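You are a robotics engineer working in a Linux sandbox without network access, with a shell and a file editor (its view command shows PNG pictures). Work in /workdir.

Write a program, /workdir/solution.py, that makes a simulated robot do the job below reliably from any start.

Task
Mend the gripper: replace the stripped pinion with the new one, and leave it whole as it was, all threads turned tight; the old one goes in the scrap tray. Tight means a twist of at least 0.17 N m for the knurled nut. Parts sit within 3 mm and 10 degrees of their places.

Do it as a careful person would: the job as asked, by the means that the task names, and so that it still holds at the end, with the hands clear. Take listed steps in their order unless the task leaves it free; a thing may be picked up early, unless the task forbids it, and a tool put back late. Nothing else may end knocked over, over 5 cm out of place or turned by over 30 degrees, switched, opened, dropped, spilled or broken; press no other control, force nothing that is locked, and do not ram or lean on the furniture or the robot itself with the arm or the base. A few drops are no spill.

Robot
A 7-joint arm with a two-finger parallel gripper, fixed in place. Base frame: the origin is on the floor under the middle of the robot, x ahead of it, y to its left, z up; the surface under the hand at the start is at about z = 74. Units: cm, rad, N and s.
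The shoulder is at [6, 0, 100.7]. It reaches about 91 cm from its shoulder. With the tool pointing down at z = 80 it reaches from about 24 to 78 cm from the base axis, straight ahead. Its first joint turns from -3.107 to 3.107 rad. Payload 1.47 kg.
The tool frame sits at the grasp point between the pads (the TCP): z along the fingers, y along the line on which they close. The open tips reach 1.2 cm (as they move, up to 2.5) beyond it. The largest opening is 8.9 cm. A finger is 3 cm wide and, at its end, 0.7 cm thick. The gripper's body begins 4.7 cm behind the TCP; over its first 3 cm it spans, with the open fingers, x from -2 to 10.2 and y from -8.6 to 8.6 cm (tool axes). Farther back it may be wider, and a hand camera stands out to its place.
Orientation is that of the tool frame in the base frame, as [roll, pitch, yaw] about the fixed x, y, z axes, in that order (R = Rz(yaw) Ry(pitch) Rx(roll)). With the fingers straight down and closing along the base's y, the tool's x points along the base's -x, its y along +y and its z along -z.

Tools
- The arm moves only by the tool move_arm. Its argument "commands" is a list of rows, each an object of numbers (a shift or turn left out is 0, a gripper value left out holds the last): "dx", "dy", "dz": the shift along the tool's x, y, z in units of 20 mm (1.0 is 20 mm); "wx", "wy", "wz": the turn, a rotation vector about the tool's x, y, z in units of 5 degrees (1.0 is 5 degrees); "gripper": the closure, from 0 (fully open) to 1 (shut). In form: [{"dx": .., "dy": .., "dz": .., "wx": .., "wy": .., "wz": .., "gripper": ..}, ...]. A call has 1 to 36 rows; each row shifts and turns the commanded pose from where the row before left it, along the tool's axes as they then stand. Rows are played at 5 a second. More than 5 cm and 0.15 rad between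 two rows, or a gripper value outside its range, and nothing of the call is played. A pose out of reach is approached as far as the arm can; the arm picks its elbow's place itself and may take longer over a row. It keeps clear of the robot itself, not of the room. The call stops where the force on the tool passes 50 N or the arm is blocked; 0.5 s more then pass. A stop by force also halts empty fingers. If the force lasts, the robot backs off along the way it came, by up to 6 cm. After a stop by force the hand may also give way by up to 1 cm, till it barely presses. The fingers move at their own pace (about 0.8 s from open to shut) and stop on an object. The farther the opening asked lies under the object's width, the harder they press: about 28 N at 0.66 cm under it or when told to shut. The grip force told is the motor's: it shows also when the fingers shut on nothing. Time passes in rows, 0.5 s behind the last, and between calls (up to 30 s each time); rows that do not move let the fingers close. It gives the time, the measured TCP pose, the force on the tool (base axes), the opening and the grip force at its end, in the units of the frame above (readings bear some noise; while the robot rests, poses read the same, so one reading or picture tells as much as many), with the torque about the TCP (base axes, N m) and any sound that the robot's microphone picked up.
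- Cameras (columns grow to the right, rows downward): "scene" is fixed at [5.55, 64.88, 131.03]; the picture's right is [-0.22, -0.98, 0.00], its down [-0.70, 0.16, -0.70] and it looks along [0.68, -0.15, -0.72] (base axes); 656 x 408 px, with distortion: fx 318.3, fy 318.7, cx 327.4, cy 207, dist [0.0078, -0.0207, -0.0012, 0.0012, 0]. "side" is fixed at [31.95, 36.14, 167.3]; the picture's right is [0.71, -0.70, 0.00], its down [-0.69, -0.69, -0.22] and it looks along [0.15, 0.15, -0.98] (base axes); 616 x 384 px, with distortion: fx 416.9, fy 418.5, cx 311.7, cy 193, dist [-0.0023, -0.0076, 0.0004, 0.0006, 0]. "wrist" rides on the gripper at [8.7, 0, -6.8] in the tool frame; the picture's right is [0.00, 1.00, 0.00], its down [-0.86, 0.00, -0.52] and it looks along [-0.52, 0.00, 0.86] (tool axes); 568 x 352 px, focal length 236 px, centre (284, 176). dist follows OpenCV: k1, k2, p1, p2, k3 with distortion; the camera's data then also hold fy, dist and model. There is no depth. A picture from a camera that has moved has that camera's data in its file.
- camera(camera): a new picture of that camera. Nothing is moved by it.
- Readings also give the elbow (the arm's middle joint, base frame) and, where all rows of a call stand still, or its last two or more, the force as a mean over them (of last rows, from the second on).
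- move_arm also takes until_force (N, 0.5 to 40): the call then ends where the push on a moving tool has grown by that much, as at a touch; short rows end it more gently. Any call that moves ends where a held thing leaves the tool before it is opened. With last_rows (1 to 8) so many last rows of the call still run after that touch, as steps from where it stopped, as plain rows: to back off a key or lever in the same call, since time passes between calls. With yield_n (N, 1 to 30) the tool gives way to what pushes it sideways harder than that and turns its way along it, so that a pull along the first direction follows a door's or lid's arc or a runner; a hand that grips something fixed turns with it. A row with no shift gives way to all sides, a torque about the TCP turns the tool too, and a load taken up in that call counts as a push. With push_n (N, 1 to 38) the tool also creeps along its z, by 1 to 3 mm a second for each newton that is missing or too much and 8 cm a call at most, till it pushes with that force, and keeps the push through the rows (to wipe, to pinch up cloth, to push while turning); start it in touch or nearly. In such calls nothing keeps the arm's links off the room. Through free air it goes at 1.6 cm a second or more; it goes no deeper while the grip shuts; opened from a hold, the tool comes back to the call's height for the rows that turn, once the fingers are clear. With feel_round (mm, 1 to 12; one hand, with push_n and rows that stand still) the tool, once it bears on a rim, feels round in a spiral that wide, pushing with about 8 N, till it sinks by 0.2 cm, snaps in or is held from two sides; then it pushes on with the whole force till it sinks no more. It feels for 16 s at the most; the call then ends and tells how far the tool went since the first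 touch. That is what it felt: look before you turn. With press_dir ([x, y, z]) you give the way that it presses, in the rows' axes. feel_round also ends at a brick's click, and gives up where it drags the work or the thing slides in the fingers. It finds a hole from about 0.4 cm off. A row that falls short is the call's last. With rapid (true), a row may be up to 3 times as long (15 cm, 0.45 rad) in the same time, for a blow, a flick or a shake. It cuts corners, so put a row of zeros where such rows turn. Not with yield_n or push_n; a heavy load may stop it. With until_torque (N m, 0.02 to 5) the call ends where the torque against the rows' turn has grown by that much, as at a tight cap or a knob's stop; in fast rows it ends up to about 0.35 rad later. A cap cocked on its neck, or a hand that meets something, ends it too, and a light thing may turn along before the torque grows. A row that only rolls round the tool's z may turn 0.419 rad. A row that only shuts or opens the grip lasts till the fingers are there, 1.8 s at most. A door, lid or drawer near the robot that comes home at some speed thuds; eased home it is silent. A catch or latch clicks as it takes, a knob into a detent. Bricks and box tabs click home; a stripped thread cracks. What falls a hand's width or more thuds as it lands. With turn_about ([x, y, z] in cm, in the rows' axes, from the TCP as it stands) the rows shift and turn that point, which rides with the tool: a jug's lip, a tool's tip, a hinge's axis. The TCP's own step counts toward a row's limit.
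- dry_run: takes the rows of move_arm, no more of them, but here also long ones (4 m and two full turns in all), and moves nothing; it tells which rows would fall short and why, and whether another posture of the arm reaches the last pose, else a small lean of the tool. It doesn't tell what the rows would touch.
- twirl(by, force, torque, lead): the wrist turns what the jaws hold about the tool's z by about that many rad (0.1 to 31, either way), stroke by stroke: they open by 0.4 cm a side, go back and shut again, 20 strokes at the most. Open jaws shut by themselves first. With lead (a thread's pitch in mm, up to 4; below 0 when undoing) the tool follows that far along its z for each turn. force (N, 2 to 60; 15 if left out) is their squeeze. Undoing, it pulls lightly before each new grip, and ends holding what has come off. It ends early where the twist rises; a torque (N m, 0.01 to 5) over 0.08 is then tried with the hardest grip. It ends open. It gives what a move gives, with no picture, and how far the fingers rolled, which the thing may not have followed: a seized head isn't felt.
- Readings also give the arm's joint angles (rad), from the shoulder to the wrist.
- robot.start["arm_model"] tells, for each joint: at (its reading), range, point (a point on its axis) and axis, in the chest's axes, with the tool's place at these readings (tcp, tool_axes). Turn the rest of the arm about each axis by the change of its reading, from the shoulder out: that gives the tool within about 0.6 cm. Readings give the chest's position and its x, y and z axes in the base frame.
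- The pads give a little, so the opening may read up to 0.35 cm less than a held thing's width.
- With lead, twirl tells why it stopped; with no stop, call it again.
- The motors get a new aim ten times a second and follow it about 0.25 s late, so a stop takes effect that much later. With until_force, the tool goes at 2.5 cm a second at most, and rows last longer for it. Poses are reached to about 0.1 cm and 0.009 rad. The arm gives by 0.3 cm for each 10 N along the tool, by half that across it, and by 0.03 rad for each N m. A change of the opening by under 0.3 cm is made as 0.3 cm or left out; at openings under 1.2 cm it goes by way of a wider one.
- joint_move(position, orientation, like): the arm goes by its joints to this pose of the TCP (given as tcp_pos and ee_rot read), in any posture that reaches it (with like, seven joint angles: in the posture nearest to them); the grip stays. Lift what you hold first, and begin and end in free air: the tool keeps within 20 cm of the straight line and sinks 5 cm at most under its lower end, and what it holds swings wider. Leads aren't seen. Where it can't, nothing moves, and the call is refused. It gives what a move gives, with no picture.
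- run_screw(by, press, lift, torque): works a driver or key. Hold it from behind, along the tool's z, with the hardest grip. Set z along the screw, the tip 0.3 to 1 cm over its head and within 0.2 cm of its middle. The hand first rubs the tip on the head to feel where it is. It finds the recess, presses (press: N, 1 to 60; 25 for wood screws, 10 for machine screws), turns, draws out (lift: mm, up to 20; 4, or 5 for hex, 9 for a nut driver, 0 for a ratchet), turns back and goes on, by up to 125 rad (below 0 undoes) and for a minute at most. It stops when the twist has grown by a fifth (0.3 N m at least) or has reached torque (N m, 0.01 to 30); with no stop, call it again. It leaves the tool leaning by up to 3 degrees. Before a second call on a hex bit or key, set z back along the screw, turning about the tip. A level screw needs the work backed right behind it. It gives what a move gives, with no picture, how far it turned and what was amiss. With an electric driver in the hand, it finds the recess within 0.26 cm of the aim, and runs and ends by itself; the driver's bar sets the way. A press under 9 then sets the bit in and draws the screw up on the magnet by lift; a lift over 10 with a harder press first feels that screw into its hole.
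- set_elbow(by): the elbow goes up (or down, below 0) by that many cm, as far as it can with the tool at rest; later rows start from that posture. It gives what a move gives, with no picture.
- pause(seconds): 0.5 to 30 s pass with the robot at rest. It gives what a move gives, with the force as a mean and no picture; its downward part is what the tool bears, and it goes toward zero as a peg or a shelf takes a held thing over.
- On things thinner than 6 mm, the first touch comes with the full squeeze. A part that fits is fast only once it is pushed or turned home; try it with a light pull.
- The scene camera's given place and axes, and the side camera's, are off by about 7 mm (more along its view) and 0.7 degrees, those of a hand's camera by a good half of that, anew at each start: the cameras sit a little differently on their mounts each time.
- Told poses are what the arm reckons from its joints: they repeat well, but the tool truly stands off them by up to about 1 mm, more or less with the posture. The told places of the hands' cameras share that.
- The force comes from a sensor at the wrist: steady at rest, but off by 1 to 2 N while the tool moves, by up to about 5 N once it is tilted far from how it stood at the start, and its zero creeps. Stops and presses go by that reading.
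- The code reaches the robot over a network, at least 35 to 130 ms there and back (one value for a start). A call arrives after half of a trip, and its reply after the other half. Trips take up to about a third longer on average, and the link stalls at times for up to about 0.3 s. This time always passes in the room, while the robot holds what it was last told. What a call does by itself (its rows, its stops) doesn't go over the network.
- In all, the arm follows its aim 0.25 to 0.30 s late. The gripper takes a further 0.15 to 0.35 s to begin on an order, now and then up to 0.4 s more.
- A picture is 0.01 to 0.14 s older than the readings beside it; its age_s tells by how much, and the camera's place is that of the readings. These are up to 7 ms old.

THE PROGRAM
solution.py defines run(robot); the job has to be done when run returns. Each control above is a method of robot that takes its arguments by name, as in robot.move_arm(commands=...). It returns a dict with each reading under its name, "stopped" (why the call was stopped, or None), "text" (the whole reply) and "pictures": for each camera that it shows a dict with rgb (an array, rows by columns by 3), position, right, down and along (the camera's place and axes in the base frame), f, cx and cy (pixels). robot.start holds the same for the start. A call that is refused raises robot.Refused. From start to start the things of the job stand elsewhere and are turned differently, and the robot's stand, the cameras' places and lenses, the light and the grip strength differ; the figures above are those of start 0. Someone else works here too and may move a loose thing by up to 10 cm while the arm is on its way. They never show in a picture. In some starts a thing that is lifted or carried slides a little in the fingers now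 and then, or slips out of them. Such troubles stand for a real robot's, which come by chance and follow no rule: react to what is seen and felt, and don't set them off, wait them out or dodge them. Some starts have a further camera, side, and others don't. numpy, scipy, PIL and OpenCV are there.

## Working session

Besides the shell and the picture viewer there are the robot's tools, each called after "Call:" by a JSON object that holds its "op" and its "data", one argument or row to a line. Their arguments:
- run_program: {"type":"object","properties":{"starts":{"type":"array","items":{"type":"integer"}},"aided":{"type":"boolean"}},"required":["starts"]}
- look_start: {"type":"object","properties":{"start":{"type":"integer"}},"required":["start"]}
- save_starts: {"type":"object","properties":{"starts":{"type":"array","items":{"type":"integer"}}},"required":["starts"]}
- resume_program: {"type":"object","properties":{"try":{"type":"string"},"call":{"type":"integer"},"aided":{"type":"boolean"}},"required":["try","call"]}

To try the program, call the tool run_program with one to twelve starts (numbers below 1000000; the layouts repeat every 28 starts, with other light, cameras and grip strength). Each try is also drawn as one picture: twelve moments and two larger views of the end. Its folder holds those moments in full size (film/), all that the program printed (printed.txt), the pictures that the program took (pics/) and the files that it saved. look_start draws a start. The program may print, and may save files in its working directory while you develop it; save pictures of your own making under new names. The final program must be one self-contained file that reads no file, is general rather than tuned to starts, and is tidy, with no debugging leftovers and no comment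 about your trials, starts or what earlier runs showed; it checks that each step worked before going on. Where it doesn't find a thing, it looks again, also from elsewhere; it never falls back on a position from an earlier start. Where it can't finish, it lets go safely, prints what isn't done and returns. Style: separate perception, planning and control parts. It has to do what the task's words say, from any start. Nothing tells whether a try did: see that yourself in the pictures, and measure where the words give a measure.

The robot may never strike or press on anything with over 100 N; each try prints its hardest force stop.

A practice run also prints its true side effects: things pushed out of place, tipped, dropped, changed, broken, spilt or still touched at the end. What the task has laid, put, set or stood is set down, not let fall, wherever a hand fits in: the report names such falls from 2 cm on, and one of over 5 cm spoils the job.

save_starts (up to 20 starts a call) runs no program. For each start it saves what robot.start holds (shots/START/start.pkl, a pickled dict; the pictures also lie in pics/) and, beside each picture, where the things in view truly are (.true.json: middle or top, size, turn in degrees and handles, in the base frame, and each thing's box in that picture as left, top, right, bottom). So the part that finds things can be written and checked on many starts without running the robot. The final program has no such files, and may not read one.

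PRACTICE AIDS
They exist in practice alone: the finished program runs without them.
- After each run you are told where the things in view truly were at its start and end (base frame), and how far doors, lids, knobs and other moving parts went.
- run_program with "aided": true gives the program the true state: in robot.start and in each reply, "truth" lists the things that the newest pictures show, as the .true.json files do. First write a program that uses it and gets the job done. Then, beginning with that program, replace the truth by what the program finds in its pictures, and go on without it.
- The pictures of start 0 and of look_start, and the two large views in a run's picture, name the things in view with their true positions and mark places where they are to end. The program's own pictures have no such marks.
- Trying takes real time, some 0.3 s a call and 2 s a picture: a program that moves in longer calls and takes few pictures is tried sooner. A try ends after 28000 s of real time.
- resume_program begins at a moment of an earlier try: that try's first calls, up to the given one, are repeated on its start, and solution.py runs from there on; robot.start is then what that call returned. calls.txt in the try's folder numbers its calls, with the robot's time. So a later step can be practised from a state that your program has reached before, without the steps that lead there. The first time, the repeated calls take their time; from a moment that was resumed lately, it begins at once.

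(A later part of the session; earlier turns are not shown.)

Call:
{"op": "run_program", "data": {
  "starts": [4036,4148,4023,4026,4004,4021,4022,4024,4025,4027,4000,4001]
}}

```text
start 4036: the program ran to its end; ended at 715 s after 300 calls; force stops 0; side effects: none; picture: runs/037_start4036/film.png
truly, at the start (base frame, cm): gripper body middle [47.8, 14.9, 77.0], turned -75.0 degrees; pinion middle [73.3, 5.1, 75.5], turned 47.0 degrees; gripper cover middle [49.8, 15.4, 79.2], turned -75.0 degrees; knurled nut middle [48.4, 20.8, 79.4], turned -75.0 degrees; knurled nut middle [51.3, 10.0, 79.4], turned -75.0 degrees; stripped pinion middle [49.8, 15.4, 78.7], turned -75.0 degrees; scrap tray top [60.0, -6.8, 74.4], turned -112.0 degrees; coil spring middle [61.8, -30.2, 76.7], turned -90.0 degrees; blue carriage middle [51.8, -37.0, 75.2], turned -102.0 degrees; pink marker middle [61.8, -40.2, 80.8], turned -90.0 degrees; coil spring middle [61.8, -35.0, 76.7], turned -90.0 degrees; peg board middle [61.8, -35.3, 75.7], turned -90.0 degrees; scrap tray middle [60.0, -6.8, 75.4], turned -112.0 degrees; holder base middle [57.8, -55.0, 80.6], turned -90.0 degrees
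truly, at the end (base frame, cm): gripper body middle [47.7, 14.8, 77.0], turned -75.0 degrees; pinion middle [49.7, 15.4, 78.7], turned -45.0 degrees; gripper cover middle [49.7, 15.4, 79.2], turned -75.0 degrees; knurled nut middle [48.3, 20.8, 79.4], turned -92.0 degrees; knurled nut middle [51.1, 10.0, 79.4], turned -85.0 degrees; stripped pinion middle [60.7, -7.6, 75.9], turned 43.0 degrees; scrap tray top [60.0, -6.8, 74.4], turned -112.0 degrees; scrap tray middle [60.0, -6.8, 75.4], turned -112.0 degrees; yellow plug middle [58.3, 47.8, 74.6], turned -90.0 degrees; yellow air line middle [47.7, 50.5, 74.3]; yellow plug middle [58.3, 53.2, 74.6], turned -90.0 degrees; gripper leaflet middle [91.1, 2.7, 87.3], turned -90.0 degrees
Done: take off the first nut.
Done: take off the second nut.
Done: take off the cover.
Done: put the stripped pinion in the scrap tray.
Done: fit the new pinion.
Done: put the cover back.
Done: screw the first nut tight.
Done: screw the second nut tight.

start 4148: the program ran to its end; ended at 827 s after 369 calls; force stops 0; side effects: none; picture: runs/037_start4148/film.png
truly, at the start (base frame, cm): gripper body middle [47.8, 14.9, 77.0], turned -75.0 degrees; pinion middle [73.3, 5.1, 75.5], turned 47.0 degrees; gripper cover middle [49.8, 15.4, 79.2], turned -75.0 degrees; knurled nut middle [48.4, 20.8, 79.4], turned -75.0 degrees; knurled nut middle [51.3, 10.0, 79.4], turned -75.0 degrees; stripped pinion middle [49.8, 15.4, 78.7], turned -75.0 degrees; scrap tray top [60.0, -6.8, 74.4], turned -112.0 degrees; scrap tray middle [60.0, -6.8, 75.4], turned -112.0 degrees; coil spring middle [61.8, -30.2, 76.7], turned -90.0 degrees; coil spring middle [61.8, -35.0, 76.7], turned -90.0 degrees; gripper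 leaflet middle [91.1, 2.7, 87.3], turned -90.0 degrees; blue carriage middle [51.8, -37.0, 75.2], turned -102.0 degrees; pink marker middle [61.8, -40.2, 80.8], turned -90.0 degrees; peg board middle [61.8, -35.3, 75.7], turned -90.0 degrees
truly, at the end (base frame, cm): gripper body middle [47.7, 14.9, 77.0], turned -75.0 degrees; pinion middle [49.7, 15.4, 78.7], turned -45.0 degrees; gripper cover middle [49.7, 15.5, 79.2], turned -75.0 degrees; knurled nut middle [48.3, 20.8, 79.4], turned -97.0 degrees; knurled nut middle [51.2, 10.0, 79.4], turned -85.0 degrees; stripped pinion middle [60.7, -7.7, 75.9], turned 36.0 degrees; scrap tray top [60.0, -6.8, 74.4], turned -112.0 degrees; scrap tray middle [60.0, -6.8, 75.4], turned -112.0 degrees; yellow plug middle [58.3, 47.8, 74.6], turned -90.0 degrees; yellow air line middle [47.7, 50.5, 74.3]; yellow plug middle [58.3, 53.2, 74.6], turned -90.0 degrees; gripper leaflet middle [91.1, 2.7, 87.3], turned -90.0 degrees
Done: take off the first nut.
Done: take off the second nut.
Done: take off the cover.
Done: put the stripped pinion in the scrap tray.
Done: fit the new pinion.
Trying again: stopped in row 1: the held thing left the tool; the commanded pose is now the measured one.
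Also, the cover slipped out of the fingers.
Looking for the cover.
Trying again: stopped in row 7: the held thing left the tool; the commanded pose is now the measured one.
Also, the cover slipped out of the fingers.
Looking for the cover.
Done: put the cover back.
Done: screw the first nut tight.
Done: screw the second nut tight.

start 4023: the program ran to its end; ended at 663 s after 290 calls; force stops 0; side effects: none; picture: runs/037_start4023/film.png
truly, at the start (base frame, cm): gripper body middle [45.6, 41.3, 77.0], turned 3.0 degrees; pinion middle [58.5, 30.7, 75.5], turned -72.0 degrees; gripper cover middle [45.5, 43.4, 79.2], turned 3.0 degrees; knurled nut middle [39.9, 43.2, 79.4], turned 3.0 degrees; knurled nut middle [51.1, 43.7, 79.4], turned 3.0 degrees; stripped pinion middle [45.5, 43.4, 78.7], turned 3.0 degrees; scrap tray top [68.4, 26.0, 74.4], turned -45.0 degrees; scrap tray middle [68.4, 26.0, 75.4], turned -45.0 degrees
truly, at the end (base frame, cm): gripper body middle [45.6, 41.3, 77.0], turned 3.0 degrees; pinion middle [45.5, 43.4, 78.7], turned -116.0 degrees; gripper cover middle [45.5, 43.4, 79.2], turned 4.0 degrees; knurled nut middle [39.9, 43.1, 79.4], turned -5.0 degrees; knurled nut middle [51.0, 43.7, 79.4], turned 43.0 degrees; stripped pinion middle [68.6, 27.2, 75.9], turned 16.0 degrees; scrap tray top [68.4, 26.0, 74.4], turned -45.0 degrees; gripper leaflet middle [68.4, 61.2, 87.3], turned -44.0 degrees; scrap tray middle [68.4, 26.0, 75.4], turned -45.0 degrees; yellow plug middle [25.1, 64.4, 74.6], turned -45.0 degrees; yellow air line middle [15.7, 58.9, 74.3]; yellow plug middle [21.3, 68.3, 74.6], turned -45.0 degrees
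Done: take off the first nut.
Done: take off the second nut.
Done: take off the cover.
Done: put the stripped pinion in the scrap tray.
Done: fit the new pinion.
Done: put the cover back.
Done: screw the first nut tight.
Done: screw the second nut tight.

start 4026: the program ran to its end; ended at 700 s after 302 calls; force stops 0; side effects: none; picture: runs/037_start4026/film.png
truly, at the start (base frame, cm): gripper body middle [23.2, 54.6, 77.0], turned -46.0 degrees; pinion middle [38.5, 51.1, 75.5], turned -156.0 degrees; gripper cover middle [24.7, 56.1, 79.2], turned -46.0 degrees; knurled nut middle [20.8, 60.1, 79.4], turned -46.0 degrees; knurled nut middle [28.6, 52.1, 79.4], turned -46.0 degrees; stripped pinion middle [24.7, 56.1, 78.7], turned -46.0 degrees; scrap tray top [42.6, 40.7, 74.4], turned -48.0 degrees; yellow air line middle [-1.9, 69.5, 74.3]
truly, at the end (base frame, cm): gripper body middle [23.2, 54.6, 77.0], turned -45.0 degrees; pinion middle [24.7, 56.1, 78.7], turned 104.0 degrees; gripper cover middle [24.7, 56.1, 79.2], turned -45.0 degrees; knurled nut middle [20.8, 60.1, 79.4], turned -92.0 degrees; knurled nut middle [28.6, 52.1, 79.4], turned -81.0 degrees; stripped pinion middle [42.4, 40.5, 75.9], turned -161.0 degrees; scrap tray top [42.6, 40.7, 74.4], turned -48.0 degrees; scrap tray middle [42.6, 40.7, 75.4], turned -48.0 degrees; yellow plug middle [7.4, 75.0, 74.6], turned -45.0 degrees; gripper leaflet middle [54.8, 66.2, 87.3], turned -35.0 degrees; yellow air line middle [-1.9, 69.5, 74.3]; yellow plug middle [3.6, 78.9, 74.6], turned -45.0 degrees; blue plug middle [-0.7, 82.5, 74.6], turned -45.0 degrees
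Done: take off the first nut.
Done: take off the second nut.
Done: take off the cover.
Done: put the stripped pinion in the scrap tray.
Done: fit the new pinion.
Done: put the cover back.
Done: screw the first nut tight.
Done: screw the second nut tight.

start 4004: the program ran to its end; ended at 711 s after 309 calls; force stops 0; side effects: none; picture: runs/037_start4004/film.png
truly, at the start (base frame, cm): gripper body middle [34.1, 55.3, 77.0], turned -42.0 degrees; pinion middle [46.0, 44.3, 75.5], turned -44.0 degrees; gripper cover middle [35.5, 56.8, 79.2], turned -42.0 degrees; knurled nut middle [31.4, 60.6, 79.4], turned -42.0 degrees; knurled nut middle [39.6, 53.1, 79.4], turned -42.0 degrees; stripped pinion middle [35.5, 56.8, 78.7], turned -42.0 degrees; scrap tray top [58.6, 36.7, 74.4], turned -162.0 degrees
truly, at the end (base frame, cm): gripper body middle [34.0, 55.2, 77.0], turned -42.0 degrees; pinion middle [35.4, 56.8, 78.7], turned -131.0 degrees; gripper cover middle [35.5, 56.8, 79.2], turned -42.0 degrees; knurled nut middle [31.3, 60.6, 79.4], turned -76.0 degrees; knurled nut middle [39.6, 53.0, 79.4], turned -68.0 degrees; stripped pinion middle [58.6, 36.9, 75.9], turned 68.0 degrees; scrap tray top [58.6, 36.7, 74.4], turned -161.0 degrees; yellow plug middle [18.0, 78.6, 74.6], turned -45.0 degrees; gripper leaflet middle [66.6, 73.7, 87.3], turned -34.0 degrees; scrap tray middle [58.6, 36.7, 75.4], turned -161.0 degrees; yellow air line middle [8.7, 73.0, 74.3]; yellow plug middle [14.2, 82.4, 74.6], turned -45.0 degrees; blue plug middle [9.9, 86.0, 74.6], turned -45.0 degrees
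Done: take off the first nut.
Done: take off the second nut.
Done: take off the cover.
Done: put the stripped pinion in the scrap tray.
Done: fit the new pinion.
Done: put the cover back.
Done: screw the first nut tight.
Done: screw the second nut tight.

start 4021: the program ran to its end; ended at 721 s after 299 calls; force stops 0; side effects: none; picture: runs/037_start4021/film.png
truly, at the start (base frame, cm): gripper body middle [37.5, 57.0, 77.0], turned -51.0 degrees; pinion middle [49.8, 45.8, 75.5], turned -158.0 degrees; gripper cover middle [39.2, 58.3, 79.2], turned -51.0 degrees; knurled nut middle [35.7, 62.7, 79.4], turned -51.0 degrees; knurled nut middle [42.7, 54.0, 79.4], turned -51.0 degrees; stripped pinion middle [39.2, 58.3, 78.7], turned -51.0 degrees; scrap tray top [38.7, 34.5, 74.4], turned -43.0 degrees; yellow air line middle [8.7, 73.0, 74.3]; scrap tray middle [38.7, 34.5, 75.4], turned -43.0 degrees
truly, at the end (base frame, cm): gripper body middle [37.5, 56.9, 77.0], turned -51.0 degrees; pinion middle [39.1, 58.2, 78.7], turned 99.0 degrees; gripper cover middle [39.1, 58.3, 79.2], turned -51.0 degrees; knurled nut middle [35.6, 62.6, 79.4], turned 131.0 degrees; knurled nut middle [42.6, 53.9, 79.4], turned -74.0 degrees; stripped pinion middle [38.5, 34.3, 75.9], turned -156.0 degrees; scrap tray top [38.8, 34.5, 74.4], turned -43.0 degrees; gripper leaflet middle [62.9, 72.1, 87.3], turned -54.0 degrees; scrap tray middle [38.8, 34.5, 75.4], turned -43.0 degrees; yellow plug middle [18.0, 78.6, 74.6], turned -45.0 degrees; yellow air line middle [8.7, 73.0, 74.3]; yellow plug middle [14.2, 82.4, 74.6], turned -45.0 degrees
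Done: take off the first nut.
Done: take off the second nut.
Done: take off the cover.
Done: put the stripped pinion in the scrap tray.
Done: fit the new pinion.
Done: put the cover back.
Done: screw the first nut tight.
Done: screw the second nut tight.

start 4022: the program ran to its end; ended at 841 s after 368 calls; force stops 0; side effects: none; picture: runs/037_start4022/film.png
truly, at the start (base frame, cm): gripper body middle [49.7, 45.2, 77.0], turned -8.0 degrees; pinion middle [40.9, 28.5, 75.5], turned -56.0 degrees; gripper cover middle [50.0, 47.3, 79.2], turned -8.0 degrees; knurled nut middle [44.5, 48.1, 79.4], turned -8.0 degrees; knurled nut middle [55.5, 46.5, 79.4], turned -8.0 degrees; stripped pinion middle [50.0, 47.3, 78.7], turned -8.0 degrees; scrap tray top [68.4, 26.0, 74.4], turned -45.0 degrees; scrap tray middle [68.4, 26.0, 75.4], turned -45.0 degrees; gripper leaflet middle [73.1, 59.5, 87.3], turned -49.0 degrees
truly, at the end (base frame, cm): gripper body middle [49.7, 45.2, 77.0], turned -8.0 degrees; pinion middle [50.0, 47.2, 78.7], turned -98.0 degrees; gripper cover middle [50.0, 47.3, 79.2], turned -8.0 degrees; knurled nut middle [44.4, 48.0, 79.4], turned 5.0 degrees; knurled nut middle [55.5, 46.5, 79.4], turned 11.0 degrees; stripped pinion middle [68.3, 25.8, 75.9], turned -115.0 degrees; scrap tray top [68.4, 26.0, 74.4], turned -45.0 degrees; gripper leaflet middle [73.1, 59.5, 87.3], turned -49.0 degrees; scrap tray middle [68.4, 26.0, 75.4], turned -45.0 degrees; yellow plug middle [25.1, 64.4, 74.6], turned -45.0 degrees; yellow plug middle [21.3, 68.3, 74.6], turned -45.0 degrees; yellow air line middle [15.7, 58.9, 74.3]
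Done: take off the first nut.
Done: take off the second nut.
Done: take off the cover.
Done: put the stripped pinion in the scrap tray.
Looking for the new pinion.
Done: fit the new pinion.
Done: put the cover back.
Trying again: the knurled nut has shifted in the fingers.
Looking for the knurled nut.
Done: screw the first nut tight.
Done: screw the second nut tight.

start 4024: the program ran to its end; ended at 722 s after 305 calls; force stops 0; side effects: none; picture: runs/037_start4024/film.png
truly, at the start (base frame, cm): gripper body middle [38.7, 44.9, 77.0], turned -88.0 degrees; pinion middle [61.1, 39.4, 75.5], turned 104.0 degrees; gripper cover middle [40.8, 45.0, 79.2], turned -88.0 degrees; knurled nut middle [40.7, 50.6, 79.4], turned -88.0 degrees; knurled nut middle [41.0, 39.4, 79.4], turned -88.0 degrees; stripped pinion middle [40.8, 45.0, 78.7], turned -88.0 degrees; scrap tray top [56.8, 20.7, 74.4], turned 26.0 degrees; scrap tray middle [56.8, 20.7, 75.4], turned 26.0 degrees
truly, at the end (base frame, cm): gripper body middle [38.7, 44.9, 77.0], turned -89.0 degrees; pinion middle [40.8, 44.9, 78.7], turned -58.0 degrees; gripper cover middle [40.8, 45.0, 79.2], turned -89.0 degrees; knurled nut middle [40.7, 50.5, 79.4], turned -157.0 degrees; knurled nut middle [40.9, 39.3, 79.4], turned -145.0 degrees; stripped pinion middle [57.5, 20.4, 75.9], turned 152.0 degrees; scrap tray top [56.8, 20.7, 74.4], turned 26.0 degrees; gripper leaflet middle [66.6, 61.8, 87.3], turned -52.0 degrees; scrap tray middle [56.8, 20.7, 75.4], turned 26.0 degrees; yellow plug middle [21.6, 68.0, 74.6], turned -45.0 degrees; yellow air line middle [12.2, 62.4, 74.3]; yellow plug middle [17.8, 71.8, 74.6], turned -45.0 degrees
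Done: take off the first nut.
Done: take off the second nut.
Done: take off the cover.
Done: put the stripped pinion in the scrap tray.
Done: fit the new pinion.
Done: put the cover back.
Done: screw the first nut tight.
Done: screw the second nut tight.

start 4025: the program ran to its end; ended at 747 s after 326 calls; force stops 0; side effects: none; picture: runs/037_start4025/film.png
truly, at the start (base frame, cm): gripper body middle [45.7, 41.3, 77.0], turned -48.0 degrees; pinion middle [46.5, 17.1, 75.5], turned 142.0 degrees; gripper cover middle [47.3, 42.7, 79.2], turned -48.0 degrees; knurled nut middle [43.5, 46.8, 79.4], turned -48.0 degrees; knurled nut middle [51.0, 38.6, 79.4], turned -48.0 degrees; stripped pinion middle [47.3, 42.7, 78.7], turned -48.0 degrees; scrap tray top [57.6, 25.7, 74.4], turned 44.0 degrees; yellow air line middle [12.2, 55.3, 74.3]; yellow plug middle [21.6, 60.9, 74.6], turned -45.0 degrees; yellow plug middle [17.8, 64.7, 74.6], turned -45.0 degrees; blue air line middle [4.1, 62.7, 74.3]; blue plug middle [13.4, 68.3, 74.6], turned -45.0 degrees; blue plug middle [9.6, 72.1, 74.6], turned -45.0 degrees
truly, at the end (base frame, cm): gripper body middle [45.7, 41.2, 77.0], turned -47.0 degrees; pinion middle [47.2, 42.7, 78.7], turned 73.0 degrees; gripper cover middle [47.2, 42.7, 79.2], turned -47.0 degrees; knurled nut middle [43.4, 46.8, 79.4], turned -64.0 degrees; knurled nut middle [51.0, 38.5, 79.4], turned -52.0 degrees; stripped pinion middle [57.8, 26.4, 75.9], turned -166.0 degrees; scrap tray top [57.6, 25.7, 74.4], turned 44.0 degrees; gripper leaflet middle [70.0, 54.5, 87.3], turned -35.0 degrees; scrap tray middle [57.6, 25.7, 75.4], turned 44.0 degrees; yellow plug middle [21.6, 60.9, 74.6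], turned -45.0 degrees; yellow plug middle [17.8, 64.7, 74.6], turned -45.0 degrees; yellow air line middle [12.2, 55.3, 74.3]
Done: take off the first nut.
Done: take off the second nut.
Done: take off the cover.
Done: put the stripped pinion in the scrap tray.
Done: fit the new pinion.
Done: put the cover back.
Done: screw the first nut tight.
Trying again: stopped in row 3: the held thing left the tool; the commanded pose is now the measured one.
Also, the knurled nut slipped out of the fingers.
Looking for the knurled nut.
Done: screw the second nut tight.

start 4027: the program ran to its end; ended at 679 s after 299 calls; force stops 0; side effects: none; picture: runs/037_start4027/film.png
truly, at the start (base frame, cm): gripper body middle [39.5, 39.6, 77.0], turned -68.0 degrees; pinion middle [41.7, 20.6, 75.5], turned -180.0 degrees; gripper cover middle [41.5, 40.4, 79.2], turned -68.0 degrees; knurled nut middle [39.4, 45.6, 79.4], turned -68.0 degrees; knurled nut middle [43.5, 35.1, 79.4], turned -68.0 degrees; stripped pinion middle [41.5, 40.4, 78.7], turned -68.0 degrees; scrap tray top [57.8, 29.6, 74.4], turned -45.0 degrees; yellow plug middle [14.5, 68.0, 74.6], turned -45.0 degrees; yellow air line middle [5.1, 62.4, 74.3]
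truly, at the end (base frame, cm): gripper body middle [39.4, 39.5, 77.0], turned -68.0 degrees; pinion middle [41.4, 40.3, 78.7], turned 82.0 degrees; gripper cover middle [41.4, 40.3, 79.2], turned -68.0 degrees; knurled nut middle [39.3, 45.5, 79.4], turned -115.0 degrees; knurled nut middle [43.4, 35.1, 79.4], turned -101.0 degrees; stripped pinion middle [57.7, 29.4, 75.9], turned -179.0 degrees; scrap tray top [57.8, 29.6, 74.4], turned -45.0 degrees; scrap tray middle [57.8, 29.6, 75.4], turned -45.0 degrees; gripper leaflet middle [65.4, 57.9, 87.3], turned -40.0 degrees; yellow plug middle [14.5, 68.0, 74.6], turned -45.0 degrees; coil spring middle [72.1, 15.3, 76.7], turned -45.0 degrees
Done: take off the first nut.
Done: take off the second nut.
Done: take off the cover.
Done: put the stripped pinion in the scrap tray.
Done: fit the new pinion.
Done: put the cover back.
Done: screw the first nut tight.
Done: screw the second nut tight.

start 4000: the program ran to its end; ended at 750 s after 323 calls; force stops 0; side effects: none; picture: runs/037_start4000/film.png
truly, at the start (base frame, cm): gripper body middle [31.8, 43.7, 77.0], turned -66.0 degrees; pinion middle [45.1, 30.6, 75.5], turned -124.0 degrees; gripper cover middle [33.7, 44.5, 79.2], turned -66.0 degrees; knurled nut middle [31.4, 49.6, 79.4], turned -66.0 degrees; knurled nut middle [36.0, 39.4, 79.4], turned -66.0 degrees; stripped pinion middle [33.7, 44.5, 78.7], turned -66.0 degrees; scrap tray top [58.3, 36.1, 74.4], turned -7.0 degrees; scrap tray middle [58.3, 36.1, 75.4], turned -7.0 degrees
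truly, at the end (base frame, cm): gripper body middle [31.6, 43.5, 77.0], turned -64.0 degrees; pinion middle [33.5, 44.4, 78.7], turned 146.0 degrees; gripper cover middle [33.5, 44.4, 79.2], turned -64.0 degrees; knurled nut middle [31.0, 49.4, 79.4], turned -118.0 degrees; knurled nut middle [35.9, 39.4, 79.4], turned -107.0 degrees; stripped pinion middle [57.9, 36.6, 75.9], turned -47.0 degrees; scrap tray top [58.3, 36.1, 74.4], turned -7.0 degrees; scrap tray middle [58.3, 36.1, 75.4], turned -7.0 degrees; yellow plug middle [21.6, 68.0, 74.6], turned -45.0 degrees; yellow air line middle [12.2, 62.4, 74.3]; yellow plug middle [17.8, 71.8, 74.6], turned -45.0 degrees; gripper leaflet middle [65.6, 63.9, 87.3], turned -49.0 degrees; blue plug middle [13.4, 75.4, 74.6], turned -45.0 degrees; blue air line middle [4.1, 69.8, 74.3]
Done: take off the first nut.
Done: take off the second nut.
Done: take off the cover.
Done: put the stripped pinion in the scrap tray.
Done: fit the new pinion.
Done: put the cover back.
Done: screw the first nut tight.
Done: screw the second nut tight.

start 4001: the program ran to its end; ended at 655 s after 293 calls; force stops 0; side effects: none; picture: runs/037_start4001/film.png
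truly, at the start (base frame, cm): gripper body middle [34.9, 51.7, 77.0], turned -59.0 degrees; pinion middle [40.3, 31.0, 75.5], turned 146.0 degrees; gripper cover middle [36.7, 52.8, 79.2], turned -59.0 degrees; knurled nut middle [33.8, 57.6, 79.4], turned -59.0 degrees; knurled nut middle [39.5, 48.0, 79.4], turned -59.0 degrees; stripped pinion middle [36.7, 52.8, 78.7], turned -59.0 degrees; scrap tray top [56.5, 42.6, 74.4], turned -161.0 degrees; scrap tray middle [56.5, 42.6, 75.4], turned -161.0 degrees; coil spring middle [72.1, 22.3, 76.7], turned -45.0 degrees
truly, at the end (base frame, cm): gripper body middle [34.8, 51.7, 77.0], turned -59.0 degrees; pinion middle [36.6, 52.8, 78.7], turned 30.0 degrees; gripper cover middle [36.6, 52.8, 79.2], turned -60.0 degrees; knurled nut middle [33.8, 57.6, 79.4], turned -108.0 degrees; knurled nut middle [39.5, 48.0, 79.4], turned -96.0 degrees; stripped pinion middle [56.6, 42.3, 75.9], turned -79.0 degrees; scrap tray top [56.5, 42.6, 74.4], turned -161.0 degrees; scrap tray middle [56.5, 42.6, 75.4], turned -161.0 degrees; gripper leaflet middle [62.0, 70.7, 87.3], turned -41.0 degrees; yellow plug middle [14.5, 75.0, 74.6], turned -45.0 degrees; yellow air line middle [5.1, 69.5, 74.3]; yellow plug middle [10.7, 78.9, 74.6], turned -45.0 degrees
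Done: take off the first nut.
Done: take off the second nut.
Done: take off the cover.
Done: put the stripped pinion in the scrap tray.
Done: fit the new pinion.
Done: put the cover back.
Done: screw the first nut tight.
Done: screw the second nut tight.
```

View /workdir/runs/037_start4148/film.png

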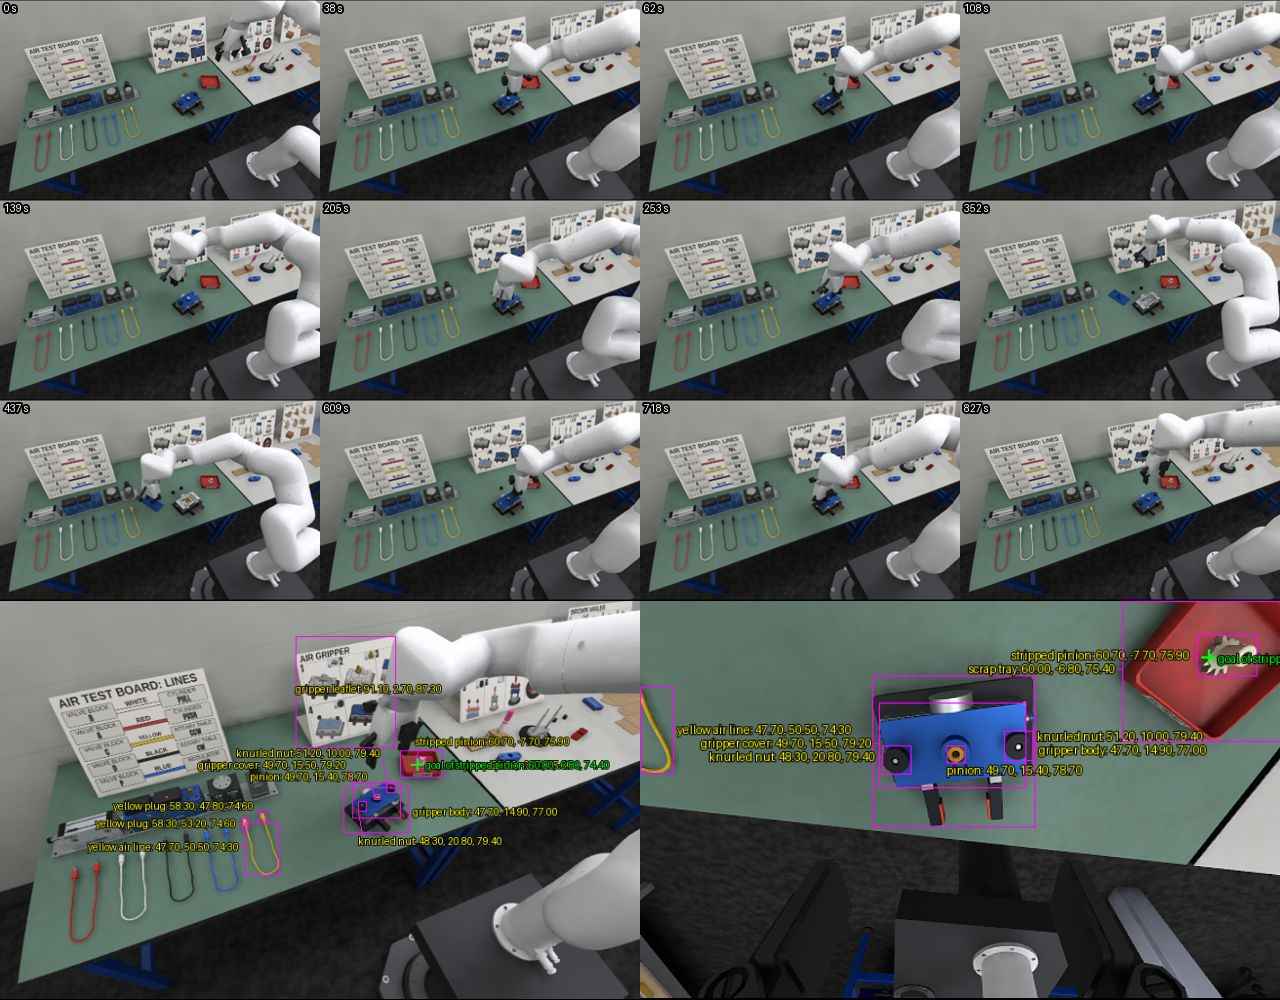

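```bash
cd /workdir; cmp solution.py runs/037_start4148/solution.py && cmp solution.py runs/034_start3000/solution.py && echo "final = tested"; grep -nE "open\(|pickle|truth|TODO|debug|start [0-9]" solution.py; cat runs/034_*/printed.txt runs/037_*/printed.txt | grep -v '^Done' | sort | uniq -c
```

```text
final = tested
      2 Also, the cover slipped out of the fingers.
      2 Also, the knurled nut slipped out of the fingers.
      1 Also, the new pinion slipped out of the fingers.
      2 Looking for the cover.
      3 Looking for the knurled nut.
      2 Looking for the new pinion.
      2 Looking for the stripped pinion.
      1 Trying again: stopped in row 1: the held thing left the tool; the commanded pose is now the measured one.
      2 Trying again: stopped in row 3: the held thing left the tool; the commanded pose is now the measured one.
      1 Trying again: stopped in row 6: the held thing left the tool; the commanded pose is now the measured one.
      1 Trying again: stopped in row 7: the held thing left the tool; the commanded pose is now the measured one.
      1 Trying again: the knurled nut has shifted in the fingers.
```

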